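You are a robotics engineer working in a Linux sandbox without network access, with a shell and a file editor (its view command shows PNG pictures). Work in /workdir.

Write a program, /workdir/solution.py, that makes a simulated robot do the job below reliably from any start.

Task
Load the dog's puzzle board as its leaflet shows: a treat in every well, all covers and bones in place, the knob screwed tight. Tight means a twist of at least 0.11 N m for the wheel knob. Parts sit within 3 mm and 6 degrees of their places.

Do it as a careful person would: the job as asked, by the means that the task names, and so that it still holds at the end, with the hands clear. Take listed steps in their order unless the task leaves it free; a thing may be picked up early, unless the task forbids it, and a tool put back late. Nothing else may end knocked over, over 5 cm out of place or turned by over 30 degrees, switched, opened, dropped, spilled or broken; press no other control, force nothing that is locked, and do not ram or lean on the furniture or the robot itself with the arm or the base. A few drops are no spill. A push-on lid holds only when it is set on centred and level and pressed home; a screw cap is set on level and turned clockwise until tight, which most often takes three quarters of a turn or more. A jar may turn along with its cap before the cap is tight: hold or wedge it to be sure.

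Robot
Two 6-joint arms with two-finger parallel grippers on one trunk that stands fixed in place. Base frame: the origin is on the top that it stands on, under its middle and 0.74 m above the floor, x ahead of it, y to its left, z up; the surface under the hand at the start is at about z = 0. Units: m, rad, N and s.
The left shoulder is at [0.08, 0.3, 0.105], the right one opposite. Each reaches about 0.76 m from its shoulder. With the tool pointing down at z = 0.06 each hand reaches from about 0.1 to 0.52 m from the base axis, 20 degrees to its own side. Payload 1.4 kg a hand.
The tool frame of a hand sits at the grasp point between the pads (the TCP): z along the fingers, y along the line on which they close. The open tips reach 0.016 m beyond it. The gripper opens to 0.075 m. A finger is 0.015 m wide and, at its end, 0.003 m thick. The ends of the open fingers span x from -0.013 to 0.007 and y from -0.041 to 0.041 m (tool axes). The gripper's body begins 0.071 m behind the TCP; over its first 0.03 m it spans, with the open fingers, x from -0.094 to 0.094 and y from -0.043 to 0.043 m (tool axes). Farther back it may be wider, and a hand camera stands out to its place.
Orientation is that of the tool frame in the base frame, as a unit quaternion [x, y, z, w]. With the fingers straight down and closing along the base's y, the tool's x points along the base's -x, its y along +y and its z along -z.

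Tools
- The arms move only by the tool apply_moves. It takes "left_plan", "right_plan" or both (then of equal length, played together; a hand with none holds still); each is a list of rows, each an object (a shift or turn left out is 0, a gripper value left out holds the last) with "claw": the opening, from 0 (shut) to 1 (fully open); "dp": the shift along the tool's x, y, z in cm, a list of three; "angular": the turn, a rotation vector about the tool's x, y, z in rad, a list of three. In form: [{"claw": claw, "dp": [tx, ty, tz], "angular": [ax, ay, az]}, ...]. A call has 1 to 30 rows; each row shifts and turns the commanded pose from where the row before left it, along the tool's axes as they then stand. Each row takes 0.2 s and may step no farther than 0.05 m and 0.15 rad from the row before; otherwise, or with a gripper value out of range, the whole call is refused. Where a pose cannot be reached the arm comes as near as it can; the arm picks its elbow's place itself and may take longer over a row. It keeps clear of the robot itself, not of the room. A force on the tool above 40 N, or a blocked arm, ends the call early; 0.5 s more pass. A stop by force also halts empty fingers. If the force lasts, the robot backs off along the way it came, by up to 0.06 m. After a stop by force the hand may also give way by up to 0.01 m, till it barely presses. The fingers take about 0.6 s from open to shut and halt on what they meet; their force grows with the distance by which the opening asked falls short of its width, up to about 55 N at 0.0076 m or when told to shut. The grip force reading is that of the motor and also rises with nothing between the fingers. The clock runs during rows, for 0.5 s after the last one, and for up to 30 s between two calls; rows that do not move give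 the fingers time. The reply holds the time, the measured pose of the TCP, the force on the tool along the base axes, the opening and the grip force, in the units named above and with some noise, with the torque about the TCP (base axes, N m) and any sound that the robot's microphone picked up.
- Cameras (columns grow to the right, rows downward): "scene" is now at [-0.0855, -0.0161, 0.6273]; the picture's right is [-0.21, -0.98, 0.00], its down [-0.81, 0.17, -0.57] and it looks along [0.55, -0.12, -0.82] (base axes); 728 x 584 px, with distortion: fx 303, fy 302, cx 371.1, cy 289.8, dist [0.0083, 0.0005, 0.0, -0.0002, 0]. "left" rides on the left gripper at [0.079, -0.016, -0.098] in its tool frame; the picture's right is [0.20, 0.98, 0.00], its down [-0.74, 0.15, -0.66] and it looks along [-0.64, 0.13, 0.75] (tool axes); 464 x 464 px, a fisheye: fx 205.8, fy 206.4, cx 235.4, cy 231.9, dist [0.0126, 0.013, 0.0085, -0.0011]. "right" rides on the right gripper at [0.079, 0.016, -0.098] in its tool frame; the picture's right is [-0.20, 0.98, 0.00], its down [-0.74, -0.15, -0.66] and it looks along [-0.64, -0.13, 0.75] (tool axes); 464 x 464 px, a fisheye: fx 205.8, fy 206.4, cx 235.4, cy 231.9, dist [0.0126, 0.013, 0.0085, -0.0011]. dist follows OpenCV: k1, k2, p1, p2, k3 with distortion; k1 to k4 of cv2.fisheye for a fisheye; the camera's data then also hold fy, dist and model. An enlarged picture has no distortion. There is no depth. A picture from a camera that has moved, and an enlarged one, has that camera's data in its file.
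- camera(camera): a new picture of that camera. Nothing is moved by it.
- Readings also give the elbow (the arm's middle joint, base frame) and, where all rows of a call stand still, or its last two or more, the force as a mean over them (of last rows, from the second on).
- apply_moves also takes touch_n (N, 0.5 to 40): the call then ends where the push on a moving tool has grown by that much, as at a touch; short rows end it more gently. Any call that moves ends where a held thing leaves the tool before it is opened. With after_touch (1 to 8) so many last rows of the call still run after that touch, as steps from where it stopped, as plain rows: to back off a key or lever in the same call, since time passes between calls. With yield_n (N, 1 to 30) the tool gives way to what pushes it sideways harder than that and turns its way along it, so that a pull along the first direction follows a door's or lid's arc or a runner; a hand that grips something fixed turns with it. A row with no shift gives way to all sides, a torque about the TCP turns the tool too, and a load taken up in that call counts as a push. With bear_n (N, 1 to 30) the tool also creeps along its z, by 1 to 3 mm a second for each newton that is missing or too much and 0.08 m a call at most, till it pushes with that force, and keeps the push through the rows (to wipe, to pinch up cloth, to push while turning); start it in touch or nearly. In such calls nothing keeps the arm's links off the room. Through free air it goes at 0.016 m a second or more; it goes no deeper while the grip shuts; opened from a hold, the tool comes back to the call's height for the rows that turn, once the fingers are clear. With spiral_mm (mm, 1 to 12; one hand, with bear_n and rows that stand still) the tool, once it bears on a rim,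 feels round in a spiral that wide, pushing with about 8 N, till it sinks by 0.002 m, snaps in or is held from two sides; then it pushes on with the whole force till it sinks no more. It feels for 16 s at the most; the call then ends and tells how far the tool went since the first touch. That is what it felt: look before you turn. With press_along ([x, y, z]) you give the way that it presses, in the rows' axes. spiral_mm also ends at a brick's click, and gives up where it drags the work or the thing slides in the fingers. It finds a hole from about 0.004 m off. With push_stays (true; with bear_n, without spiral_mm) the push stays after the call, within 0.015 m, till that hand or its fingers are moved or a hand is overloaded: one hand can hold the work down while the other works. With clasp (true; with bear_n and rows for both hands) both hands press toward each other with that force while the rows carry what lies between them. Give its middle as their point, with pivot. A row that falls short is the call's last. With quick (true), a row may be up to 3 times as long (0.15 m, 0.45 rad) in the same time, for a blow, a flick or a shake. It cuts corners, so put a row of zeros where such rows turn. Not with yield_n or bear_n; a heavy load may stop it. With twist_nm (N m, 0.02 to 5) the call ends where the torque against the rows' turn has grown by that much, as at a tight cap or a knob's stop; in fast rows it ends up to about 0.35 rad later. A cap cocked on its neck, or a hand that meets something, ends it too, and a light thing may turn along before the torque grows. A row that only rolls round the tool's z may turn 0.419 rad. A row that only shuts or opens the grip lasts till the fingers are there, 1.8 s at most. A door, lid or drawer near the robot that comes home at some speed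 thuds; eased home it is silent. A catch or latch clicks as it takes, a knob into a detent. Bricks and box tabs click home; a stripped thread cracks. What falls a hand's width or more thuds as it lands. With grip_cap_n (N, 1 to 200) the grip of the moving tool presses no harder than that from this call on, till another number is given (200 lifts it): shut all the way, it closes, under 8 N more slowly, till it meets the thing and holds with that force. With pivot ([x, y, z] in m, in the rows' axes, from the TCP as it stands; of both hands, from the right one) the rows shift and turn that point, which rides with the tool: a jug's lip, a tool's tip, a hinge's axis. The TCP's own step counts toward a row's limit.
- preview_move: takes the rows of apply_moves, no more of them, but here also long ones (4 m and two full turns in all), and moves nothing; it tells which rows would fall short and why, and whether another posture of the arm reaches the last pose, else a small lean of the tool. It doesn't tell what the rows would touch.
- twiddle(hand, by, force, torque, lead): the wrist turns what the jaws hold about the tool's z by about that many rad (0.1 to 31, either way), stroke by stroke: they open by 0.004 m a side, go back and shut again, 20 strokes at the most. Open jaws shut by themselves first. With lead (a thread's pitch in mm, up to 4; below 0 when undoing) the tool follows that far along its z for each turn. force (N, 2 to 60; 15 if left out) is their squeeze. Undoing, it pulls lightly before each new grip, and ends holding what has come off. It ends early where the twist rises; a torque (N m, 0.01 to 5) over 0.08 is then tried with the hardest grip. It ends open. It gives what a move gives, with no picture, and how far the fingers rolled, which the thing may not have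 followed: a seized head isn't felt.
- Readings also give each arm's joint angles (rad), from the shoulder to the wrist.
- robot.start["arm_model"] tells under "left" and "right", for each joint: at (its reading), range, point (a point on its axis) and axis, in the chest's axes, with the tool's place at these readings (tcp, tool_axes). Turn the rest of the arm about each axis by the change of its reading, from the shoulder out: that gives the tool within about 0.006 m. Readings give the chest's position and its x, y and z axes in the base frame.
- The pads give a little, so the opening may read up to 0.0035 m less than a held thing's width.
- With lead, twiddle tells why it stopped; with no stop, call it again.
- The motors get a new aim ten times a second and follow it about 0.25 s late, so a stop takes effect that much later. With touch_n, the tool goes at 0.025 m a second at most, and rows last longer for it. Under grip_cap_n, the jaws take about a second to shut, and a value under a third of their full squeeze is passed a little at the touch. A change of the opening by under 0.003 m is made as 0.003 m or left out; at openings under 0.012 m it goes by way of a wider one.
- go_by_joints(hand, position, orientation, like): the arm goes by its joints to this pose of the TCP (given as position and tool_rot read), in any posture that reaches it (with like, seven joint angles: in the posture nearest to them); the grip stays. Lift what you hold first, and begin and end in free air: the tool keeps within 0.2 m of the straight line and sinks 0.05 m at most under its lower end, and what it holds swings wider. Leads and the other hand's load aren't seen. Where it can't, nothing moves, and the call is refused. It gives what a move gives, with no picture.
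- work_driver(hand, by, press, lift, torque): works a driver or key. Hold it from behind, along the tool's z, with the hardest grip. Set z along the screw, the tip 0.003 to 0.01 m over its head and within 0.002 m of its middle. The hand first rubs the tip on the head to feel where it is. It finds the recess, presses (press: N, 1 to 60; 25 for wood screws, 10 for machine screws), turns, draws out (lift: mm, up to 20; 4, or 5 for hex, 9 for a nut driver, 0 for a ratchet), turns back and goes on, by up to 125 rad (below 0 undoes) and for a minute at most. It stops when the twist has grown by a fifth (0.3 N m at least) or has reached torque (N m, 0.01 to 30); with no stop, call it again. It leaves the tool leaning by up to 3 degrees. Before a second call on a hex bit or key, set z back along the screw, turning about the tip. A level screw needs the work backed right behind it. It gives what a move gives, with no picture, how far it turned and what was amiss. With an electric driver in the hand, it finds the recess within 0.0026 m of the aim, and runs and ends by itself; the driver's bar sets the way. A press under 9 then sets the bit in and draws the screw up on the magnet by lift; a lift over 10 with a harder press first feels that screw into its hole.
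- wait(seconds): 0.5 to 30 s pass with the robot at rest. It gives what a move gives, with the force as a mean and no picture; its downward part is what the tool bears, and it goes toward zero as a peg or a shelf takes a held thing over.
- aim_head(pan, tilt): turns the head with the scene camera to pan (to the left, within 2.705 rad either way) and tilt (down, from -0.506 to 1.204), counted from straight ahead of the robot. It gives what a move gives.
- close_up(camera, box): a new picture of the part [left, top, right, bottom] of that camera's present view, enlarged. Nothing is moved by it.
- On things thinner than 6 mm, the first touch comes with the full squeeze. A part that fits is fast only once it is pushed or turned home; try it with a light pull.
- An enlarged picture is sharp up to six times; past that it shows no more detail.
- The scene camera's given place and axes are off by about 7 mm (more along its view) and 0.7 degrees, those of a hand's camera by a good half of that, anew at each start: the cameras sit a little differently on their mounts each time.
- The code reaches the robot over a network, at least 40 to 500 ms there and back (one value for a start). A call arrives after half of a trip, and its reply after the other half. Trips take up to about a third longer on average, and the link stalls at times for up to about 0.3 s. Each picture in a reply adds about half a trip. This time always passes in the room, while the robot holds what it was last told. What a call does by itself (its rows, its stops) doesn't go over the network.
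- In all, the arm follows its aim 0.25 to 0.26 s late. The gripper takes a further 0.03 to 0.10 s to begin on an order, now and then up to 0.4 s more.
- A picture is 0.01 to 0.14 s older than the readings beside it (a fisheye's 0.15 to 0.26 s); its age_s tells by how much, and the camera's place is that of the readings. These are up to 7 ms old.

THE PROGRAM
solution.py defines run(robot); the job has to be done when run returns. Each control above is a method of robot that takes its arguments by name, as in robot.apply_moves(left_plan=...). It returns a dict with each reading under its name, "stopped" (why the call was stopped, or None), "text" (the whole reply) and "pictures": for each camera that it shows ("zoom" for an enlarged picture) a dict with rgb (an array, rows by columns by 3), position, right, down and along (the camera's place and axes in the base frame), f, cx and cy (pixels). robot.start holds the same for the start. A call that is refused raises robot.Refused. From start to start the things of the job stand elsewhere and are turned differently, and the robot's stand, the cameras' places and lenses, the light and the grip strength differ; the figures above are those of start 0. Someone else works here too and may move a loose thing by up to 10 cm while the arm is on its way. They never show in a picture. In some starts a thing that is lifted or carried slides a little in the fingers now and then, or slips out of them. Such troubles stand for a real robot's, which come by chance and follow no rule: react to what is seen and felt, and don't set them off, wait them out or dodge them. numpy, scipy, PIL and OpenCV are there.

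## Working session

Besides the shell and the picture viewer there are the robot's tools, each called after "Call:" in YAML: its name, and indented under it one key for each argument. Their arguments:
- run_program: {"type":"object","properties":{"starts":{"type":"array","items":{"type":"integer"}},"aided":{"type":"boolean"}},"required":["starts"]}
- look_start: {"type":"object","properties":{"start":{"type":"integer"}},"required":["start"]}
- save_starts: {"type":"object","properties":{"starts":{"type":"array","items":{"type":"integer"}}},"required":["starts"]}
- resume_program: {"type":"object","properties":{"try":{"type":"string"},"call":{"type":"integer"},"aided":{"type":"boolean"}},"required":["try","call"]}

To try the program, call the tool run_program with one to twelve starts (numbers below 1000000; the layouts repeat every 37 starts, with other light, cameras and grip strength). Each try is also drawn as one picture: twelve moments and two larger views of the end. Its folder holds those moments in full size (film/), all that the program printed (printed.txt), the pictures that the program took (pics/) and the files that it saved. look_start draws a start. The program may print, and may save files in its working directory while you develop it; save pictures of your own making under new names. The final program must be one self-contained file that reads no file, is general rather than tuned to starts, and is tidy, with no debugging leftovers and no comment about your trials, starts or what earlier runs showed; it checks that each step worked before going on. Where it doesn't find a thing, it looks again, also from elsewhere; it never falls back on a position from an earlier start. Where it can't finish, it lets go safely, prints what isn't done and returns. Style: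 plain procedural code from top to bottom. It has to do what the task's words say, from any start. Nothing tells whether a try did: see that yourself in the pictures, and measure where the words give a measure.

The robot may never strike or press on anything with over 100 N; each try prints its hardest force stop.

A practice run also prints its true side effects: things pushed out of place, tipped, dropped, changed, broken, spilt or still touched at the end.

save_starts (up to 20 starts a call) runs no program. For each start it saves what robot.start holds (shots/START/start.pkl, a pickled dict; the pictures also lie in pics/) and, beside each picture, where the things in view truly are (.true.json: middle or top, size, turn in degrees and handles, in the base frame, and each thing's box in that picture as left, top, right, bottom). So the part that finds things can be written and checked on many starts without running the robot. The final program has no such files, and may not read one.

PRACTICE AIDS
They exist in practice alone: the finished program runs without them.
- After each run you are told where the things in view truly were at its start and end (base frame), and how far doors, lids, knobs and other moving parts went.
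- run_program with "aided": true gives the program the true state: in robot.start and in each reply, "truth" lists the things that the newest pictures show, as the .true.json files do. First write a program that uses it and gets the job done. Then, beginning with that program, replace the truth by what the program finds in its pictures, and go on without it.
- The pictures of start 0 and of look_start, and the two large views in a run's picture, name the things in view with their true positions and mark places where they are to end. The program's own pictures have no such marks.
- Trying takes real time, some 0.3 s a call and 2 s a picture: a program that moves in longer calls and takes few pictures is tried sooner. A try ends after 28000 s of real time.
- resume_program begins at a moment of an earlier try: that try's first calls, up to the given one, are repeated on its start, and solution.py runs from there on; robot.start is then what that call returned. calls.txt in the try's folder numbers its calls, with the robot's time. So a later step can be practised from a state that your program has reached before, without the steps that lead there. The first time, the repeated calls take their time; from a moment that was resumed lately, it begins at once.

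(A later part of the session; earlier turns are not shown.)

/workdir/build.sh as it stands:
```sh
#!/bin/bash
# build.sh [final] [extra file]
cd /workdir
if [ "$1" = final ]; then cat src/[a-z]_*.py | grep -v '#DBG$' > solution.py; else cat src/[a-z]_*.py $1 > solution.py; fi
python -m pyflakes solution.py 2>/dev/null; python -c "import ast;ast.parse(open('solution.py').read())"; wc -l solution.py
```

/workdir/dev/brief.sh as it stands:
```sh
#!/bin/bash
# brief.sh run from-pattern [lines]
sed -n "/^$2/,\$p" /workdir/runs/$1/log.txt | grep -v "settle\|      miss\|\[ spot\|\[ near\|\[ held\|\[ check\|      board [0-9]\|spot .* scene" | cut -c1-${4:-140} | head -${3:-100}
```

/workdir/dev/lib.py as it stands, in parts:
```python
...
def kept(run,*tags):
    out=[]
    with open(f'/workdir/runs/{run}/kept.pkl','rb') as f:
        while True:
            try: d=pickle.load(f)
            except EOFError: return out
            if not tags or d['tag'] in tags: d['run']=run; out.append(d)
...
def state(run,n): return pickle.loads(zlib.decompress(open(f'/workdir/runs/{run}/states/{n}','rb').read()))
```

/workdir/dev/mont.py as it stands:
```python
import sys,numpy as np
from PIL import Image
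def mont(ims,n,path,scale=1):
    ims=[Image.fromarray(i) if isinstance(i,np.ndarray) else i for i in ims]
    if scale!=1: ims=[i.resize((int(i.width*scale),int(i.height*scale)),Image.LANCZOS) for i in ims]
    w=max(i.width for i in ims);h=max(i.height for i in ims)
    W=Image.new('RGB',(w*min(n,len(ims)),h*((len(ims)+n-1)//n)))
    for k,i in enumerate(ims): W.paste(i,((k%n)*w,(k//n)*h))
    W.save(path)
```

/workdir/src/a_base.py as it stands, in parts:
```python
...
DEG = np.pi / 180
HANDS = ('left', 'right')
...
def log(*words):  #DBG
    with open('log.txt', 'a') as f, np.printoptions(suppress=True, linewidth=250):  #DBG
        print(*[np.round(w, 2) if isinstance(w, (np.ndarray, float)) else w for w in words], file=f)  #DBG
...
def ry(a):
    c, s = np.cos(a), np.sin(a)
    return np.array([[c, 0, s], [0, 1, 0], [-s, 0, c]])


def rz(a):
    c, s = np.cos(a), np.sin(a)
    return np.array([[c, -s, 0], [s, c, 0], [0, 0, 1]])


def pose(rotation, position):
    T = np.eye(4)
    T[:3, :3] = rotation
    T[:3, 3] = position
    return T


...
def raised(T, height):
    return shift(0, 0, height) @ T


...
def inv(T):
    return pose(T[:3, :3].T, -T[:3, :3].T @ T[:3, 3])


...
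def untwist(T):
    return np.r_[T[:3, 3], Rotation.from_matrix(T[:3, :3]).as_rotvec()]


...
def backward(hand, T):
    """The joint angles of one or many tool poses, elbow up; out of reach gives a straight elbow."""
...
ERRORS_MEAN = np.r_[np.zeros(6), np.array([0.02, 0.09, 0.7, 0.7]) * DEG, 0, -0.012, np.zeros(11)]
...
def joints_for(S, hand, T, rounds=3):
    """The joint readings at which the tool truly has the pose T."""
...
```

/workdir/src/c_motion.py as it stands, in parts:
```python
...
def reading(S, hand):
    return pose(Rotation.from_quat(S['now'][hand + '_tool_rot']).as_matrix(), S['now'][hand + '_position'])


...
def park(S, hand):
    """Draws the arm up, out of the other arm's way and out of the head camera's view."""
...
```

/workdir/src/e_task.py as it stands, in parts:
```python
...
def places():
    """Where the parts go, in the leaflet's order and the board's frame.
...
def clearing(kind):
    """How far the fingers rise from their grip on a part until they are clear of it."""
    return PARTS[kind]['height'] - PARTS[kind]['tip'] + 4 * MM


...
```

Call:
run_program:
  starts: [0,1,2,3,5,7,8,9,10,11,12,13]
  aided: true

```text
start 0: the program ran to its end; ended at 897 s after 495 calls; force stops 0; side effects: none; picture: runs/018_start0/film.png
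truly, at the start (base frame, m): puzzle board middle [0.36, -0.04, 0.033], turned -90.0 degrees; dog treat middle [0.381, 0.206, 0.01], turned -89.0 degrees; dog treat middle [0.428, 0.235, 0.01], turned -66.0 degrees; dog treat middle [0.427, 0.29, 0.01], turned -43.0 degrees; dog treat middle [0.379, 0.316, 0.01], turned -20.0 degrees; dog treat middle [0.332, 0.288, 0.01], turned 3.0 degrees; dog treat middle [0.333, 0.233, 0.01], turned 26.0 degrees; dog treat middle [0.38, 0.261, 0.01], turned 49.0 degrees; puzzle wheel middle [0.487, -0.388, 0.011], turned -97.0 degrees; hiding cup middle [0.445, -0.269, 0.021], turned 136.0 degrees; hiding cup middle [0.508, 0.014, 0.021], turned -22.0 degrees; puzzle slider middle [0.34, -0.298, 0.014], turned 112.0 degrees; locking bone middle [0.224, -0.284, 0.011], turned -40.0 degrees; puzzle slider middle [0.516, -0.09, 0.014], turned -35.0 degrees; locking bone middle [0.332, -0.423, 0.011], turned 83.0 degrees; wheel knob middle [0.127, -0.138, 0.011], turned -36.0 degrees
truly, at the end (base frame, m): puzzle board middle [0.36, -0.04, 0.033], turned -90.0 degrees; dog treat middle [0.317, -0.049, 0.018], turned -65.0 degrees; dog treat middle [0.385, -0.106, 0.018], turned -134.0 degrees; dog treat middle [0.387, -0.166, 0.018], turned -107.0 degrees; puzzle wheel middle [0.359, 0.052, 0.044], turned -90.0 degrees; hiding cup middle [0.402, -0.047, 0.047], turned 39.0 degrees; hiding cup middle [0.516, -0.015, 0.021], turned -127.0 degrees; puzzle slider middle [0.34, -0.298, 0.014], turned 112.0 degrees; locking bone middle [0.224, -0.284, 0.011], turned -40.0 degrees; puzzle slider middle [0.516, -0.09, 0.014], turned -35.0 degrees; locking bone middle [0.332, -0.423, 0.011], turned 83.0 degrees; wheel knob middle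 [0.36, 0.052, 0.066], turned -121.0 degrees
Not done: cup 2, slider 1, slider 2, bone 1, bone 2 (no loose cup was found).

start 1: the program ran to its end; ended at 1184 s after 847 calls; force stops 0; side effects: none; picture: runs/018_start1/film.png
truly, at the start (base frame, m): puzzle board middle [0.322, -0.038, 0.033], turned -90.0 degrees; dog treat middle [0.307, 0.195, 0.01], turned -92.0 degrees; dog treat middle [0.355, 0.221, 0.01], turned -69.0 degrees; dog treat middle [0.357, 0.276, 0.01], turned -46.0 degrees; dog treat middle [0.31, 0.305, 0.01], turned -23.0 degrees; dog treat middle [0.262, 0.279, 0.01], turned 0.0 degrees; dog treat middle [0.26, 0.224, 0.01], turned 23.0 degrees; dog treat middle [0.308, 0.25, 0.01], turned 46.0 degrees; puzzle wheel middle [0.475, -0.416, 0.011], turned 99.0 degrees; hiding cup middle [0.458, 0.187, 0.021], turned 163.0 degrees; hiding cup middle [0.187, 0.082, 0.021], turned -124.0 degrees; puzzle slider middle [0.153, -0.044, 0.014], turned -144.0 degrees; locking bone middle [0.14, -0.181, 0.011], turned 108.0 degrees; puzzle slider middle [0.469, -0.014, 0.014], turned 45.0 degrees; locking bone middle [0.233, -0.28, 0.011], turned 129.0 degrees; wheel knob middle [0.478, -0.228, 0.011], turned -73.0 degrees
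truly, at the end (base frame, m): puzzle board middle [0.322, -0.038, 0.033], turned -90.0 degrees; dog treat middle [0.348, -0.106, 0.018], turned -149.0 degrees; dog treat middle [0.348, -0.164, 0.018], turned -125.0 degrees; puzzle wheel middle [0.322, 0.054, 0.044], turned -90.0 degrees; hiding cup middle [0.28, -0.046, 0.047], turned 164.0 degrees; hiding cup middle [0.363, -0.046, 0.047], turned -134.0 degrees; puzzle slider middle [0.349, -0.106, 0.04], turned 89.0 degrees; locking bone middle [0.14, -0.181, 0.011], turned 108.0 degrees; puzzle slider middle [0.349, -0.164, 0.04], turned -89.0 degrees; locking bone middle [0.296, -0.105, 0.037], turned 90.0 degrees; wheel knob middle [0.321, 0.054, 0.066], turned -81.0 degrees
Not done: bone 2 (the bone 2 would not go in).

start 2: the program ran to its end; ended at 1179 s after 725 calls; force stops 0; side effects: none; picture: runs/018_start2/film.png
truly, at the start (base frame, m): puzzle board middle [0.282, 0.036, 0.033], turned 72.0 degrees; dog treat middle [0.427, 0.29, 0.01], turned -94.0 degrees; dog treat middle [0.476, 0.314, 0.01], turned -71.0 degrees; dog treat middle [0.48, 0.369, 0.01], turned -48.0 degrees; dog treat middle [0.435, 0.4, 0.01], turned -25.0 degrees; dog treat middle [0.385, 0.376, 0.01], turned -2.0 degrees; dog treat middle [0.381, 0.321, 0.01], turned 21.0 degrees; dog treat middle [0.431, 0.345, 0.01], turned 44.0 degrees; puzzle wheel middle [0.495, -0.215, 0.011], turned -90.0 degrees; hiding cup middle [0.501, 0.054, 0.021], turned 104.0 degrees; hiding cup middle [0.29, -0.199, 0.021], turned 143.0 degrees; puzzle slider middle [0.084, -0.108, 0.014], turned 51.0 degrees; locking bone middle [0.359, -0.289, 0.011], turned -36.0 degrees; puzzle slider middle [0.181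, -0.267, 0.014], turned -127.0 degrees; locking bone middle [0.506, -0.345, 0.011], turned -49.0 degrees; wheel knob middle [0.503, -0.075, 0.011], turned 70.0 degrees
truly, at the end (base frame, m): puzzle board middle [0.282, 0.036, 0.033], turned 72.0 degrees; dog treat middle [0.295, 0.164, 0.018], turned 9.0 degrees; puzzle wheel middle [0.254, -0.052, 0.044], turned 74.0 degrees; hiding cup middle [0.324, 0.03, 0.047], turned 110.0 degrees; hiding cup middle [0.244, 0.056, 0.047], turned 108.0 degrees; puzzle slider middle [0.276, 0.109, 0.04], turned 72.0 degrees; locking bone middle [0.326, 0.092, 0.037], turned 72.0 degrees; puzzle slider middle [0.294, 0.164, 0.04], turned 72.0 degrees; locking bone middle [0.346, 0.149, 0.037], turned 72.0 degrees; wheel knob middle [0.254, -0.052, 0.066], turned 104.0 degrees

start 3: the program ran to its end; ended at 1292 s after 725 calls; force stops 0; side effects: none; picture: runs/018_start3/film.png
truly, at the start (base frame, m): puzzle board middle [0.275, -0.045, 0.033], turned 0.0 degrees; dog treat middle [0.352, 0.241, 0.01], turned -105.0 degrees; dog treat middle [0.405, 0.255, 0.01], turned -82.0 degrees; dog treat middle [0.419, 0.309, 0.01], turned -59.0 degrees; dog treat middle [0.379, 0.347, 0.01], turned -36.0 degrees; dog treat middle [0.326, 0.333, 0.01], turned -13.0 degrees; dog treat middle [0.312, 0.28, 0.01], turned 10.0 degrees; dog treat middle [0.366, 0.294, 0.01], turned 33.0 degrees; puzzle wheel middle [0.489, -0.422, 0.011], turned 82.0 degrees; hiding cup middle [0.531, 0.295, 0.021], turned 108.0 degrees; hiding cup middle [0.286, 0.128, 0.021], turned 179.0 degrees; puzzle slider middle [0.251, -0.481, 0.014], turned -146.0 degrees; locking bone middle [0.291, -0.399, 0.011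], turned -180.0 degrees; puzzle slider middle [0.285, -0.28, 0.014], turned -94.0 degrees; locking bone middle [0.195, -0.375, 0.011], turned 171.0 degrees; wheel knob middle [0.267, -0.197, 0.011], turned 4.0 degrees
truly, at the end (base frame, m): puzzle board middle [0.275, -0.045, 0.033], turned 0.0 degrees; dog treat middle [0.342, -0.019, 0.018], turned -104.0 degrees; puzzle wheel middle [0.183, -0.045, 0.044], turned 0.0 degrees; hiding cup middle [0.283, -0.089, 0.047], turned 49.0 degrees; hiding cup middle [0.284, -0.004, 0.047], turned 180.0 degrees; puzzle slider middle [0.401, -0.019, 0.04], turned -180.0 degrees; locking bone middle [0.344, -0.074, 0.037], turned 180.0 degrees; puzzle slider middle [0.342, -0.018, 0.04], turned 0.0 degrees; locking bone middle [0.402, -0.073, 0.037], turned 0.0 degrees; wheel knob middle [0.183, -0.045, 0.066], turned 25.0 degrees

start 5: the program ran to its end; ended at 1171 s after 734 calls; force stops 0; side effects: none; picture: runs/018_start5/film.png
truly, at the start (base frame, m): puzzle board middle [0.338, -0.055, 0.033], turned -94.0 degrees; dog treat middle [0.298, 0.214, 0.01], turned -75.0 degrees; dog treat middle [0.337, 0.252, 0.01], turned -52.0 degrees; dog treat middle [0.322, 0.306, 0.01], turned -29.0 degrees; dog treat middle [0.269, 0.32, 0.01], turned -6.0 degrees; dog treat middle [0.23, 0.281, 0.01], turned 17.0 degrees; dog treat middle [0.244, 0.228, 0.01], turned 40.0 degrees; dog treat middle [0.283, 0.267, 0.01], turned 63.0 degrees; puzzle wheel middle [0.601, -0.372, 0.011], turned 58.0 degrees; hiding cup middle [0.483, 0.203, 0.021], turned 57.0 degrees; hiding cup middle [0.491, -0.12, 0.021], turned -17.0 degrees; puzzle slider middle [0.144, -0.146, 0.014], turned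 -2.0 degrees; locking bone middle [0.375, -0.386, 0.011], turned -83.0 degrees; puzzle slider middle [0.427, -0.3, 0.014], turned -156.0 degrees; locking bone middle [0.232, -0.385, 0.011], turned -7.0 degrees; wheel knob middle [0.48, -0.388, 0.011], turned 81.0 degrees
truly, at the end (base frame, m): puzzle board middle [0.338, -0.055, 0.033], turned -94.0 degrees; puzzle wheel middle [0.344, 0.036, 0.044], turned -94.0 degrees; hiding cup middle [0.294, -0.061, 0.047], turned -99.0 degrees; hiding cup middle [0.38, -0.066, 0.047], turned -21.0 degrees; puzzle slider middle [0.36, -0.124, 0.04], turned -94.0 degrees; locking bone middle [0.306, -0.12, 0.037], turned 87.0 degrees; puzzle slider middle [0.357, -0.183, 0.04], turned -94.0 degrees; locking bone middle [0.303, -0.18, 0.037], turned 86.0 degrees; wheel knob middle [0.343, 0.036, 0.066], turned 156.0 degrees
Not done: slider 2 (the slider is out of reach).

start 7: the program ran to its end; ended at 1254 s after 799 calls; force stops 0; side effects: none; picture: runs/018_start7/film.png
truly, at the start (base frame, m): puzzle board middle [0.36, -0.09, 0.033], turned -90.0 degrees; dog treat middle [0.374, 0.16, 0.01], turned -93.0 degrees; dog treat middle [0.423, 0.184, 0.01], turned -70.0 degrees; dog treat middle [0.426, 0.239, 0.01], turned -47.0 degrees; dog treat middle [0.38, 0.269, 0.01], turned -24.0 degrees; dog treat middle [0.331, 0.245, 0.01], turned -1.0 degrees; dog treat middle [0.328, 0.19, 0.01], turned 22.0 degrees; dog treat middle [0.377, 0.214, 0.01], turned 45.0 degrees; puzzle wheel middle [0.617, -0.444, 0.011], turned 33.0 degrees; hiding cup middle [0.5, -0.093, 0.021], turned -175.0 degrees; hiding cup middle [0.191, -0.021, 0.021], turned 45.0 degrees; puzzle slider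 middle [0.453, -0.389, 0.014], turned -18.0 degrees; locking bone middle [0.333, -0.561, 0.011], turned 144.0 degrees; puzzle slider middle [0.19, -0.327, 0.014], turned 77.0 degrees; locking bone middle [0.16, -0.254, 0.011], turned -16.0 degrees; wheel knob middle [0.478, -0.218, 0.011], turned 1.0 degrees
truly, at the end (base frame, m): puzzle board middle [0.36, -0.09, 0.033], turned -90.0 degrees; dog treat middle [0.386, -0.161, 0.018], turned 67.0 degrees; dog treat middle [0.401, -0.1, 0.018], turned 70.0 degrees; dog treat middle [0.316, -0.1, 0.018], turned 85.0 degrees; puzzle wheel middle [0.36, 0.002, 0.044], turned -91.0 degrees; hiding cup middle [0.319, -0.098, 0.047], turned -174.0 degrees; hiding cup middle [0.402, -0.097, 0.047], turned 26.0 degrees; puzzle slider middle [0.387, -0.157, 0.04], turned 90.0 degrees; locking bone middle [0.333, -0.216, 0.037], turned -90.0 degrees; puzzle slider middle [0.387, -0.216, 0.04], turned 90.0 degrees; locking bone middle [0.334, -0.158, 0.037], turned 90.0 degrees; wheel knob middle [0.36, 0.002, 0.066], turned 73.0 degrees

start 8: the program ran to its end; ended at 1229 s after 818 calls; force stops 0; side effects: none; picture: runs/018_start8/film.png
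truly, at the start (base frame, m): puzzle board middle [0.31, -0.033, 0.033], turned -86.0 degrees; dog treat middle [0.332, 0.214, 0.01], turned -89.0 degrees; dog treat middle [0.379, 0.242, 0.01], turned -66.0 degrees; dog treat middle [0.378, 0.297, 0.01], turned -43.0 degrees; dog treat middle [0.33, 0.324, 0.01], turned -20.0 degrees; dog treat middle [0.283, 0.296, 0.01], turned 3.0 degrees; dog treat middle [0.284, 0.241, 0.01], turned 26.0 degrees; dog treat middle [0.331, 0.269, 0.01], turned 49.0 degrees; puzzle wheel middle [0.486, -0.29, 0.011], turned -177.0 degrees; hiding cup middle [0.467, 0.05, 0.021], turned 118.0 degrees; hiding cup middle [0.449, -0.044, 0.021], turned 85.0 degrees; puzzle slider middle [0.361, -0.373, 0.014], turned -85.0 degrees; locking bone middle [0.349, -0.302, 0.011], turned -140.0 degrees; puzzle slider middle [0.291, -0.488, 0.014], turned -124.0 degrees; locking bone middle [0.244, -0.362, 0.011], turned 56.0 degrees; wheel knob middle [0.528, -0.044, 0.011], turned 83.0 degrees
truly, at the end (base frame, m): puzzle board middle [0.291, -0.085, 0.033], turned -86.0 degrees; dog treat middle [0.326, -0.209, 0.018], turned -130.0 degrees; dog treat middle [0.32, -0.151, 0.018], turned -104.0 degrees; puzzle wheel middle [0.284, 0.006, 0.044], turned -86.0 degrees; hiding cup middle [0.249, -0.097, 0.047], turned 25.0 degrees; hiding cup middle [0.333, -0.091, 0.047], turned 81.0 degrees; puzzle slider middle [0.322, -0.151, 0.04], turned -86.0 degrees; locking bone middle [0.269, -0.155, 0.037], turned -86.0 degrees; puzzle slider middle [0.326, -0.208, 0.04], turned -86.0 degrees; locking bone middle [0.273, -0.213, 0.037], turned -86.0 degrees; wheel knob middle [0.284, 0.006, 0.066], turned 121.0 degrees
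Not done: slider 2 (the slider is out of reach).

start 9: the program ran to its end; ended at 1076 s after 684 calls; force stops 0; side effects: none; picture: runs/018_start9/film.png
truly, at the start (base frame, m): puzzle board middle [0.314, -0.098, 0.033], turned -91.0 degrees; dog treat middle [0.366, 0.154, 0.01], turned -94.0 degrees; dog treat middle [0.415, 0.178, 0.01], turned -71.0 degrees; dog treat middle [0.42, 0.233, 0.01], turned -48.0 degrees; dog treat middle [0.374, 0.264, 0.01], turned -25.0 degrees; dog treat middle [0.325, 0.24, 0.01], turned -2.0 degrees; dog treat middle [0.32, 0.186, 0.01], turned 21.0 degrees; dog treat middle [0.37, 0.209, 0.01], turned 44.0 degrees; puzzle wheel middle [0.463, -0.403, 0.011], turned -69.0 degrees; hiding cup middle [0.544, 0.228, 0.021], turned -87.0 degrees; hiding cup middle [0.088, -0.002, 0.021], turned 108.0 degrees; puzzle slider middle [0.148, -0.087, 0.014], turned -70.0 degrees; locking bone middle [0.296, -0.56, 0.011], turned 78.0 degrees; puzzle slider middle [0.239, -0.385, 0.014], turned -170.0 degrees; locking bone middle [0.234, -0.469, 0.011], turned 49.0 degrees; wheel knob middle [0.448, -0.039, 0.011], turned -40.0 degrees
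truly, at the end (base frame, m): puzzle board middle [0.314, -0.098, 0.033], turned -91.0 degrees; dog treat middle [0.339, -0.227, 0.018], turned 43.0 degrees; dog treat middle [0.34, -0.167, 0.018], turned -116.0 degrees; dog treat middle [0.271, -0.106, 0.018], turned 54.0 degrees; puzzle wheel middle [0.316, -0.006, 0.044], turned -91.0 degrees; hiding cup middle [0.355, -0.107, 0.047], turned -137.0 degrees; hiding cup middle [0.088, -0.002, 0.021], turned 108.0 degrees; puzzle slider middle [0.148, -0.087, 0.014], turned -70.0 degrees; locking bone middle [0.296, -0.56, 0.011], turned 78.0 degrees; puzzle slider middle [0.239, -0.385, 0.014], turned -170.0 degrees; locking bone middle [0.234, -0.469, 0.011], turned 49.0 degrees; wheel knob middle [0.315, -0.006, 0.066], turned -39.0 degrees
Not done: cup 2, slider 1, slider 2, bone 1, bone 2 (the cup 2 would not go in).

start 10: the program ran to its end; ended at 368 s after 299 calls; force stops 0; side effects: none; picture: runs/018_start10/film.png
truly, at the start (base frame, m): puzzle board middle [0.36, 0.01, 0.033], turned -90.0 degrees; dog treat middle [0.311, 0.275, 0.01], turned -77.0 degrees; dog treat middle [0.351, 0.312, 0.01], turned -54.0 degrees; dog treat middle [0.339, 0.366, 0.01], turned -31.0 degrees; dog treat middle [0.286, 0.382, 0.01], turned -8.0 degrees; dog treat middle [0.246, 0.344, 0.01], turned 15.0 degrees; dog treat middle [0.259, 0.291, 0.01], turned 38.0 degrees; dog treat middle [0.299, 0.328, 0.01], turned 61.0 degrees; puzzle wheel middle [0.578, -0.328, 0.011], turned -94.0 degrees; hiding cup middle [0.523, -0.088, 0.021], turned 85.0 degrees; hiding cup middle [0.516, 0.339, 0.021], turned 169.0 degrees; puzzle slider middle [0.314, -0.334, 0.014], turned -62.0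 degrees; locking bone middle [0.44, -0.224, 0.011], turned -176.0 degrees; puzzle slider middle [0.179, -0.146, 0.014], turned 60.0 degrees; locking bone middle [0.412, -0.429, 0.011], turned -35.0 degrees; wheel knob middle [0.234, -0.302, 0.011], turned 86.0 degrees
truly, at the end (base frame, m): puzzle board middle [0.36, 0.01, 0.033], turned -90.0 degrees; dog treat middle [0.397, 0.101, 0.025], turned -76.0 degrees; dog treat middle [0.401, -0.001, 0.018], turned 20.0 degrees; dog treat middle [0.339, 0.366, 0.01], turned -31.0 degrees; dog treat middle [0.316, 0.002, 0.018], turned -8.0 degrees; dog treat middle [0.246, 0.344, 0.01], turned 15.0 degrees; dog treat middle [0.338, 0.135, 0.025], turned 40.0 degrees; dog treat middle [0.338, 0.069, 0.025], turned 62.0 degrees; puzzle wheel middle [0.578, -0.328, 0.011], turned -94.0 degrees; hiding cup middle [0.523, -0.088, 0.021], turned 85.0 degrees; hiding cup middle [0.516, 0.339, 0.021], turned 169.0 degrees; puzzle slider middle [0.314, -0.334, 0.014], turned -62.0 degrees; locking bone middle [0.44, -0.224, 0.011], turned -176.0 degrees; puzzle slider middle [0.179, -0.146, 0.014], turned 60.0 degrees; locking bone middle [0.412, -0.429, 0.011], turned -35.0 degrees; wheel knob middle [0.234, -0.302, 0.011], turned 86.0 degrees
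Not done: treat 6, treat 7, wheel, knob, cup 1, cup 2, slider 1, slider 2, bone 1, bone 2 (the treat 6 would not go in).

start 11: the program ran to its end; ended at 1106 s after 737 calls; force stops 0; side effects: none; picture: runs/018_start11/film.png
truly, at the start (base frame, m): puzzle board middle [0.344, -0.072, 0.033], turned -89.0 degrees; dog treat middle [0.479, 0.185, 0.01], turned -88.0 degrees; dog treat middle [0.526, 0.214, 0.01], turned -65.0 degrees; dog treat middle [0.524, 0.269, 0.01], turned -42.0 degrees; dog treat middle [0.476, 0.295, 0.01], turned -19.0 degrees; dog treat middle [0.429, 0.266, 0.01], turned 4.0 degrees; dog treat middle [0.431, 0.211, 0.01], turned 27.0 degrees; dog treat middle [0.478, 0.24, 0.01], turned 50.0 degrees; puzzle wheel middle [0.587, -0.388, 0.011], turned -174.0 degrees; hiding cup middle [0.487, -0.042, 0.021], turned 104.0 degrees; hiding cup middle [0.497, -0.2, 0.021], turned -27.0 degrees; puzzle slider middle [0.202, -0.22, 0.014], turned 75.0 degrees; locking bone middle [0.352, -0.31, 0.011], turned -71.0 degrees; puzzle slider middle [0.259, -0.401, 0.014], turned -86.0 degrees; locking bone middle [0.438, -0.371, 0.011], turned 177.0 degrees; wheel knob middle [0.334, -0.445, 0.011], turned -160.0 degrees
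truly, at the end (base frame, m): puzzle board middle [0.344, -0.072, 0.033], turned -89.0 degrees; dog treat middle [0.373, -0.197, 0.018], turned -154.0 degrees; puzzle wheel middle [0.343, 0.02, 0.044], turned -89.0 degrees; hiding cup middle [0.302, -0.082, 0.047], turned 106.0 degrees; hiding cup middle [0.387, -0.079, 0.047], turned -24.0 degrees; puzzle slider middle [0.371, -0.139, 0.04], turned 91.0 degrees; locking bone middle [0.318, -0.198, 0.037], turned -90.0 degrees; puzzle slider middle [0.373, -0.197, 0.04], turned -89.0 degrees; locking bone middle [0.319, -0.139, 0.037], turned -89.0 degrees; wheel knob middle [0.343, 0.02, 0.066], turned -87.0 degrees
Not done: slider 2 (the slider is out of reach).

start 12: the program ran to its end; ended at 1136 s after 758 calls; force stops 0; side effects: none; picture: runs/018_start12/film.png
truly, at the start (base frame, m): puzzle board middle [0.33, 0.062, 0.033], turned -91.0 degrees; dog treat middle [0.375, 0.34, 0.01], turned -119.0 degrees; dog treat middle [0.43, 0.341, 0.01], turned -96.0 degrees; dog treat middle [0.457, 0.389, 0.01], turned -73.0 degrees; dog treat middle [0.429, 0.436, 0.01], turned -50.0 degrees; dog treat middle [0.374, 0.435, 0.01], turned -27.0 degrees; dog treat middle [0.347, 0.387, 0.01], turned -4.0 degrees; dog treat middle [0.402, 0.388, 0.01], turned 19.0 degrees; puzzle wheel middle [0.511, -0.293, 0.011], turned 109.0 degrees; hiding cup middle [0.52, 0.205, 0.021], turned 23.0 degrees; hiding cup middle [0.518, 0.02, 0.021], turned -150.0 degrees; puzzle slider middle [0.171, -0.007, 0.014], turned 135.0 degrees; locking bone middle [0.207, -0.209, 0.011], turned 56.0 degrees; puzzle slider middle [0.294, -0.336, 0.014], turned 92.0 degrees; locking bone middle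 [0.33, -0.251, 0.011], turned -121.0 degrees; wheel knob middle [0.544, -0.13, 0.011], turned -13.0 degrees
truly, at the end (base frame, m): puzzle board middle [0.33, 0.062, 0.033], turned -91.0 degrees; puzzle wheel middle [0.331, 0.155, 0.044], turned -91.0 degrees; hiding cup middle [0.373, 0.053, 0.047], turned -6.0 degrees; hiding cup middle [0.288, 0.055, 0.047], turned -170.0 degrees; puzzle slider middle [0.356, -0.007, 0.04], turned -91.0 degrees; locking bone middle [0.301, -0.064, 0.037], turned 89.0 degrees; puzzle slider middle [0.355, -0.065, 0.04], turned 89.0 degrees; locking bone middle [0.302, -0.005, 0.037], turned -91.0 degrees; wheel knob middle [0.331, 0.154, 0.066], turned -13.0 degrees

start 13: the program ran to its end; ended at 1181 s after 723 calls; force stops 0; side effects: none; picture: runs/018_start13/film.png
truly, at the start (base frame, m): puzzle board middle [0.195, -0.016, 0.033], turned 104.0 degrees; dog treat middle [0.462, 0.333, 0.01], turned -64.0 degrees; dog treat middle [0.493, 0.379, 0.01], turned -41.0 degrees; dog treat middle [0.469, 0.428, 0.01], turned -18.0 degrees; dog treat middle [0.415, 0.432, 0.01], turned 5.0 degrees; dog treat middle [0.384, 0.387, 0.01], turned 28.0 degrees; dog treat middle [0.408, 0.337, 0.01], turned 51.0 degrees; dog treat middle [0.439, 0.383, 0.01], turned 74.0 degrees; puzzle wheel middle [0.511, -0.317, 0.011], turned -66.0 degrees; hiding cup middle [0.464, 0.172, 0.021], turned -74.0 degrees; hiding cup middle [0.245, 0.231, 0.021], turned 11.0 degrees; puzzle slider middle [0.424, 0.076, 0.014], turned 102.0 degrees; locking bone middle [0.241, -0.245, 0.011], turned -72.0 degrees; puzzle slider middle [0.401, -0.122, 0.014], turned -125.0 degrees; locking bone middle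 [0.513, 0.082, 0.011], turned 124.0 degrees; wheel knob middle [0.368, 0.006, 0.011], turned 49.0 degrees
truly, at the end (base frame, m): puzzle board middle [0.195, -0.016, 0.033], turned 104.0 degrees; puzzle wheel middle [0.217, -0.105, 0.044], turned 105.0 degrees; hiding cup middle [0.234, 0.001, 0.047], turned -71.0 degrees; hiding cup middle [0.152, -0.019, 0.047], turned 14.0 degrees; puzzle slider middle [0.153, 0.043, 0.04], turned 104.0 degrees; locking bone middle [0.294, -0.188, 0.026], turned -26.0 degrees; puzzle slider middle [0.139, 0.101, 0.04], turned 104.0 degrees; locking bone middle [0.205, 0.055, 0.037], turned 103.0 degrees; wheel knob middle [0.217, -0.105, 0.066], turned 50.0 degrees
Not done: bone 2 (no loose bone was found).
```

```bash
cd /workdir && cat > dev/events.sh <<'EOF'
#!/bin/bash
# events.sh run
for d in /workdir/runs/$1_start*; do echo "== ${d##*/}: $(awk '/ time [0-9.]* call/{sub(/ time.*/,""); name=$0; n[name]++; if(n[name]==2) printf "%s", ""} /LOST|MOVED|STUCK|NOT SEATED|BLOCKED|NO GRIP|STOPPED|UNFINISHED|TEXT/{s=$0; gsub(/ +/," ",s); printf "\n   %s:%s", name, substr(s,1,'${2:-110}')} END{printf "\n   rounds:"; for(k in n) if(n[k]>1 && k!="audit") printf " %s x%d", k, n[k]}' $d/log.txt | uniq -c | sed 's/^ *1 //' )"; done
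EOF
chmod +x dev/events.sh; dev/events.sh 018
```

```text
== 018_start0: 
   knob: STOPPED apply_moves 754.9 stopped in row 15 (left hand): the torque grew by the amount asked; the commanded p
   cup 2: STOPPED apply_moves 855.6 stopped in row 6 (left hand): the held thing left the tool; the commanded pose is n
   cup 2: LOST cup 0.01 [388.52 -30.38 87.67]
   cup 2:UNFINISHED ['cup 2', 'slider 1', 'slider 2', 'bone 1', 'bone 2'] no loose cup was found
   rounds: cup 2 x2 treat 7 x2
== 018_start1: 
   audit: NOT SEATED treat 3
   slider 1: STUCK slider 1
      2    slider 2: STUCK slider 2
   bone 2: BLOCKED [ 1.52 3.29 -16.39] [0.3, 1.4, 0.5]
   bone 2: NO GRIP bone
   bone 2: BLOCKED [ -0.33 1.75 -17.05] [1.5, -0.3, 0.8]
   bone 2: NO GRIP bone
   bone 2: BLOCKED [ -0.4 -0.59 -11.24] [0.0, -0.4, 0.1]
   bone 2: NO GRIP bone
   bone 2: BLOCKED [ 0.23 1.03 -15.03] [0.4, 0.0, 0.7]
   bone 2: NO GRIP bone
   bone 2: BLOCKED [ 0.69 -0.14 -11.36] [0.3, -0.6, 0.1]
   bone 2: NO GRIP bone
   bone 2: BLOCKED [ 1.82 -0.86 -13.17] [0.0, 0.2, 1.3]
   bone 2: NO GRIP bone
   bone 2: BLOCKED [ -0.72 -1.4 -14.41] [-0.2, 1.1, 1.1]
   bone 2: NO GRIP bone
   bone 2: BLOCKED [ -0.42 1.02 -12.57] [-0.7, -0.3, 0.1]
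   bone 2: NO GRIP bone
   bone 2: BLOCKED [ -3.44 -0.45 -10.56] [-0.1, 0.3, 0.7]
   bone 2: NO GRIP bone
   bone 2: BLOCKED [ 0.11 1.08 -12.76] [-0.1, 0.0, 1.0]
   bone 2: NO GRIP bone
   bone 2: BLOCKED [ 2.13 -1.64 -12.51] [-0.5, 0.1, 0.5]
   bone 2: NO GRIP bone
   bone 2: BLOCKED [ 1.15 2.43 -14.88] [-0.6, -0.5, -0.1]
   bone 2: NO GRIP bone
   bone 2:UNFINISHED ['bone 2'] the bone 2 would not go in
   rounds: bone 2 x12 treat 7 x2
== 018_start10: 
   treat 6: BLOCKED [ -0.21 -0.43 -18.45] [-0.3, -0.4, 0.4]
   treat 6: NO GRIP treat
   treat 6: BLOCKED [ -0.5 -0.22 -16.69] [-0.5, -0.1, 1.0]
   treat 6: NO GRIP treat
   treat 6: BLOCKED [ -0.54 -0.21 -17.66] [-0.8, 1.3, 0.2]
   treat 6: NO GRIP treat
   treat 6: BLOCKED [ -0.35 -0.08 -18.14] [-0.1, -0.2, 1.1]
   treat 6: NO GRIP treat
   treat 6: BLOCKED [ -0.3 0.32 -11.81] [-0.4, 0.1, -0.2]
   treat 6: NO GRIP treat
   treat 6: BLOCKED [ -0.23 -0.55 -16. ] [0.2, 0.4, 0.2]
   treat 6: NO GRIP treat
   treat 6: BLOCKED [ -0.11 -0.54 -16.53] [0.1, 1.1, 1.0]
   treat 6: NO GRIP treat
   treat 6: BLOCKED [ -0.73 0.44 -16.5 ] [0.3, 0.5, 0.3]
   treat 6: NO GRIP treat
   treat 6: BLOCKED [ -1.99 0.28 -12.96] [-0.3, 0.5, 0.6]
   treat 6: NO GRIP treat
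   treat 6: BLOCKED [ -0.45 0.13 -18.74] [0.0, -0.3, 1.2]
   treat 6: NO GRIP treat
   treat 6: BLOCKED [ -1.4 -0.57 -14.09] [-0.4, 0.6, 1.1]
   treat 6: NO GRIP treat
   treat 6: BLOCKED [ -0.69 0.29 -18.3 ] [0.6, 0.1, 0.6]
   treat 6: NO GRIP treat
   treat 6:UNFINISHED ['treat 6', 'treat 7', 'wheel', 'knob', 'cup 1', 'cup 2', 'slider 1', 'slider 2', 'bone 1', 'bone 2
   rounds: treat 6 x12
== 018_start11: 
   treat 1: MOVED treat [ 0.17 -29.01 -0.24]
   slider 2: NOT SEATED slider 2
   audit: NOT SEATED slider 2
   slider 2:UNFINISHED ['slider 2'] the slider is out of reach
   rounds: slider 2 x3 treat 1 x2 treat 6 x2 treat 7 x2
== 018_start12: 
   knob: STOPPED apply_moves 771.0 stopped in row 28 (left hand): the torque grew by the amount asked; the commanded p
   audit: NOT SEATED cup 1
   audit: NOT SEATED cup 2
   rounds: wheel x2 slider 2 x2 knob x2
== 018_start13: 
   knob: STOPPED apply_moves 727.4 stopped in row 11 (right hand): the torque grew by the amount asked; the commanded 
   bone 1: STOPPED apply_moves 1008.2 stopped in row 4 (right hand): the held thing left the tool; the commanded pose is
   bone 1: LOST bone 0.02 [ 238.62 -208.51 94.65]
   bone 2:UNFINISHED ['bone 2'] no loose bone was found
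   rounds: bone 1 x2
== 018_start2: 
   wheel: MOVED wheel [-94.82 18.12 0.15]
   knob: STOPPED apply_moves 789.5 stopped in row 30 (right hand): the torque grew by the amount asked; the commanded 
   slider 1: STUCK slider 1
   rounds: wheel x2
== 018_start3: 
   knob: STOPPED apply_moves 819.2 stopped in row 9 (right hand): the torque grew by the amount asked; the commanded p
   cup 2: NOT SEATED cup 2
   rounds: bone 2 x2 cup 2 x3
== 018_start5: 
   treat 7: MOVED treat [-74.52 10.35 0.51]
   knob: STOPPED apply_moves 808.7 stopped in row 13 (right hand): the torque grew by the amount asked; the commanded 
   cup 2: STUCK cup 2
   slider 1: NOT SEATED slider 1
   slider 2: NOT SEATED slider 2
   audit: NOT SEATED slider 2
   slider 2:UNFINISHED ['slider 2'] the slider is out of reach
   rounds: wheel x2 slider 1 x2 slider 2 x3 treat 7 x3
== 018_start7: 
   knob: STOPPED apply_moves 855.8 stopped in row 5 (right hand): the torque grew by the amount asked; the commanded p
      2    slider 1: STUCK slider 1
   rounds: wheel x2 treat 6 x2 treat 7 x2
== 018_start8: 
   knob: STOPPED apply_moves 805.9 stopped in row 30 (right hand): the torque grew by the amount asked; the commanded 
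   cup 2: STUCK cup 2
   slider 2: STUCK slider 2
   audit: NOT SEATED cup 2
   audit: NOT SEATED slider 2
   slider 2:UNFINISHED ['slider 2'] the slider is out of reach
   rounds: slider 2 x2 treat 7 x2
== 018_start9: 
      2    wheel: NOT SEATED wheel
   knob: STOPPED apply_moves 836.2 stopped in row 16 (right hand): the torque grew by the amount asked; the commanded 
   knob: STOPPED apply_moves 853.9 stopped in row 2 (right hand): the torque grew by the amount asked; the commanded p
   cup 2: BLOCKED [ -0.12 0.49 -18.42] [-0.9, 0.2, 0.1]
   cup 2: NO GRIP cup
   cup 2: BLOCKED [ 1.21 0.76 -22.19] [0.0, -0.1, 2.7]
   cup 2: NO GRIP cup
   cup 2: BLOCKED [ -0.03 0.04 -21.01] [-1.2, 0.4, -0.1]
   cup 2: NO GRIP cup
   cup 2: BLOCKED [ 0.38 -0.65 -18.36] [-0.6, -0.5, 1.1]
   cup 2: NO GRIP cup
   cup 2: BLOCKED [ -0.05 -0.73 -18.74] [0.7, 0.0, 0.3]
   cup 2: NO GRIP cup
   cup 2: BLOCKED [ -0.47 0.98 -18.28] [0.4, -0.7, 0.4]
   cup 2: NO GRIP cup
   cup 2: BLOCKED [ 0.53 -0.48 -21.9 ] [0.0, 0.1, 0.6]
   cup 2: NO GRIP cup
   cup 2: BLOCKED [ 0.33 0.21 -19.83] [0.2, 0.2, 0.6]
   cup 2: NO GRIP cup
   cup 2: BLOCKED [ 0.9 0.2 -18.73] [0.0, -0.4, 0.5]
   cup 2: NO GRIP cup
   cup 2: BLOCKED [ 0.59 -0.08 -17.84] [-0.1, -0.2, -0.4]
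   cup 2: NO GRIP cup
   cup 2: BLOCKED [ 0.13 0.25 -18.3 ] [0.9, 0.3, 0.6]
   cup 2: NO GRIP cup
   cup 2: BLOCKED [ -0.33 -0.24 -17.68] [0.3, -0.1, 0.3]
   cup 2: NO GRIP cup
   cup 2:UNFINISHED ['cup 2', 'slider 1', 'slider 2', 'bone 1', 'bone 2'] the cup 2 would not go in
   rounds: wheel x2 cup 1 x2 cup 2 x12 treat 7 x2
```

```bash
cd /workdir && ls runs/018_start10; tail -8 runs/018_start10/calls.txt | cut -c1-400; dev/brief.sh 018_start10 "treat 6" 14; grep -A9 "^cup 2" runs/018_start9/log.txt | head -14 | cut -c1-150;  grep -A9 "^bone 2" runs/018_start1/log.txt | head -14 | cut -c1-150; grep -n "keeps clear\|fell short\|falls short\|could not" -r runs/018_start10/*.txt | head -3
```

```text
calls.txt
film
film.png
kept.pkl
log.txt
pics
printed.txt
solution.py
states
292 358.0 s camera
293 358.2 s close_up
294 359.6 s apply_moves
295 359.7 s close_up
296 360.5 s apply_moves
297 361.7 s apply_moves
298 363.9 s apply_moves
299 368.4 s apply_moves
treat 6 time 272.6 call 202
  plan left 1.81 tilt 16.0 turn -0.0 from [253.81 342.3    3.32] via False
    travel left risk 0.0 height 0.06 in 0.0
    spot treat left [258.81 345.3 ] 4.0 fit 0.96 vs [8.0, -0.3, 1.3, 0.0]
    near look 0.97 [ 0.03  0.05 -0.04] vs [8.0, -0.3, 1.3, 0.0]
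   BLOCKED [ -0.21  -0.43 -18.45] [-0.3, -0.4, 0.4]
   NO GRIP treat
treat 6 time 282.5 call 210
  plan left 1.81 tilt 16.0 turn -0.0 from [254.   343.69   5.32] via False
    travel left risk 0.0 height 0.06 in 0.0
    spot treat left [259.   344.69] 4.0 fit 0.98 vs [8.3, -0.9, 1.3, 0.0]
    near look 0.98 [-0.21  0.7   0.15] vs [8.1, -0.2, 1.4, 0.0]
   BLOCKED [ -0.5   -0.22 -16.69] [-0.5, -0.1, 1.0]
   NO GRIP treat
cup 2 time 953.4 call 586
  plan left 2.65 tilt 16.0 turn 30.0 from [75.56 -0.91 -1.36] via False
    travel left risk 7.34 height 0.06 in 0.5
      miss [2.8  0.36 1.5 ] [ 0.2  -0.34 -0.23  0.27 -0.67 -0.  ]
    spot cup left [75.36 -1.11] 0.0 fit 0.86 vs [-13.4, 0.3, 1.0, 0.0]
    near look 0.87 [-0.79  0.04  0.29] vs [-14.2, 0.4, 1.3, 0.0]
      settle [ 0.12 -0.49 18.42] [-0.35  0.3   0.16]
   BLOCKED [ -0.12   0.49 -18.42] [-0.9, 0.2, 0.1]
   NO GRIP cup
cup 2 time 970.8 call 594
  plan left 2.52 tilt 8.0 turn 30.0 from [74.6  -1.67  1.  ] via False
    travel left risk 0.0 height 0.06 in 0.0
      miss [ 0.48 -0.68  4.55] [ 0.31 -0.5  -0.3   0.24  0.5   0.15]
    spot cup left [74.4  -1.87] 0.0 fit 0.94 vs [-14.3, 0.2, 0.9, 0.0]
bone 2 time 1074.8 call 736
  plan right 0.22 tilt 0.0 turn -0.0 from [ 136.12 -180.57    0.86] via False
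    travel right risk 0.0 height 0.06 in 0.0
      miss [1.87 1.21 1.15] [-0.32  0.02 -0.31 -0.09  0.12 -0.25]
    spot bone right [ 137.72 -184.57] 0.0 fit 1.0 vs [-4.0, -0.6, 1.0, 0.6]
    near look 1.0 [-0.05  0.23 -0.17] vs [-4.0, -0.4, 0.8, 0.5]
      settle [-0.76 -1.65  8.2 ] [ 0.18 -0.04  0.1 ]
      settle [-0.76 -1.64  8.19] [ 0.02 -0.07  0.1 ]
   BLOCKED [  1.52   3.29 -16.39] [0.3, 1.4, 0.5]
   NO GRIP bone
bone 2 time 1084.5 call 745
  plan right 0.22 tilt 0.0 turn -0.0 from [ 136.   -181.65    0.96] via False
    travel right risk 0.0 height 0.06 in 0.0
      miss [ 0.58 -0.02  1.67] [-0.09 -0.1  -0.32  0.29  0.17  0.29]
```

```bash
cd /workdir && cat > dev/exp8.py <<'EOF'


def run(robot):
    S = dict(robot=robot, now=robot.start, errors={hand: ERRORS_MEAN.copy() for hand in HANDS}, places=places(),
             board=None, parts=[], held=None, out=None, tight=False, dice=np.random.default_rng(0))
    for hand in HANDS:
        park(S, hand)
    def preview(hand, Ts):
        rows = []
        for A, B in zip([reading(S, hand)] + Ts, Ts):
            st = untwist(inv(A) @ B); rows.append({'dp': (100 * st[:3]).tolist(), 'angular': st[3:].tolist()})
        return robot.preview_move(**{hand + '_plan': rows})
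    for hand, xy, z, tilt, yaw in (('left', (0.246, 0.344), 0.015, 16, 0), ('left', (0.246, 0.344), 0.015, -16, 0), ('left', (0.246, 0.344), 0.015, 0, 0), ('left', (0.088, -0.002), 0.034, 16, 30), ('right', (0.14, -0.181), 0.027, 0, 108), ('right', (0.14, -0.181), 0.027, 0, -72)):
        T = pose(rz(yaw * DEG) @ ry(np.pi - tilt * DEG), [*xy, z])
        r = preview(hand, [raised(T, h) for h in (0.1, 0.05, 0.02, 0.01, 0)])
        print(hand, xy, tilt, yaw, backward(hand, T).round(2), {k: v for k, v in r.items() if k != 'text' and k != 'pictures'}); print(r['text'])
EOF
./build.sh dev/exp8.py; python - <<'EOF'
import sys; sys.path.insert(0,'/workdir/dev')
from lib import *
for run,n in (('018_start10',202),('018_start9',586),('018_start1',736)):
    S=state(run,n); 
    for d in kept(run,'near')[-2:]:
        h=d['hand']; print(run,h,backward(h,d['tool']).round(2),joints_for(S,h,d['tool']).round(2), joints_for(S,h,raised(d['tool'],-clearing(d['kind']))).round(2), (S['errors'][h][:6]/DEG).round(1), d['tool'][:3,3], d['tool'][:3,2], d['tool'][:3,0])
EOF
```

```text
2017 solution.py
018_start10 left [ 0.23 -0.35  2.44  0.78  0.06  0.22] [ 0.22 -0.35  2.44  0.81  0.03  0.23] [ 0.22 -0.33  2.48  0.75  0.03  0.23] [ 0.9  0.5 -0.7 -1.4  2.4 -0.5] [0.25 0.34 0.04] [ 0.28 -0.   -0.96] [-0.96 -0.   -0.28]
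018_start10 left [ 0.23 -0.36  2.43  0.79  0.06  0.22] [ 0.21 -0.36  2.44  0.82  0.03  0.23] [ 0.21 -0.35  2.47  0.77  0.03  0.23] [ 0.9  0.5 -0.7 -1.4  2.4 -0.5] [0.25 0.34 0.04] [ 0.28  0.   -0.96] [-0.96  0.   -0.28]
018_start9 left [-1.22  0.04  2.1   0.95  0.27 -1.75] [-1.22  0.03  2.09  0.88  0.33 -1.74] [-1.23  0.07  2.17  0.77  0.33 -1.74] [ 0.3  0.8 -0.1  3.8 -2.4 -0.5] [ 0.08 -0.    0.06] [-0.24 -0.14 -0.96] [-0.83 -0.48  0.27]
018_start9 left [-1.22  0.03  2.12  0.93  0.27 -1.76] [-1.22  0.02  2.11  0.86  0.33 -1.75] [-1.23  0.06  2.18  0.75  0.33 -1.75] [ 0.3  0.8 -0.1  3.8 -2.4 -0.5] [ 0.08 -0.    0.06] [-0.23 -0.15 -0.96] [-0.83 -0.48  0.28]
018_start1 right [ 1.2  -0.35  2.43  1.06  0.   -0.69] [ 1.19 -0.36  2.44  1.04 -0.02 -0.64] [ 1.19 -0.34  2.49  0.97 -0.02 -0.64] [ 0.4  0.8 -0.7  1.   0.3 -3.1] [ 0.14 -0.18  0.05] [ 0.  0. -1.] [ 0.32 -0.95 -0.  ]
018_start1 right [ 1.19 -0.37  2.43  1.08 -0.   -0.71] [ 1.17 -0.38  2.44  1.06 -0.02 -0.66] [ 1.18 -0.36  2.49  0.99 -0.02 -0.66] [ 0.4  0.8 -0.7  1.   0.3 -3.1] [ 0.14 -0.18  0.05] [ 0.    0.01 -1.  ] [ 0.32 -0.95 -0.  ]
```

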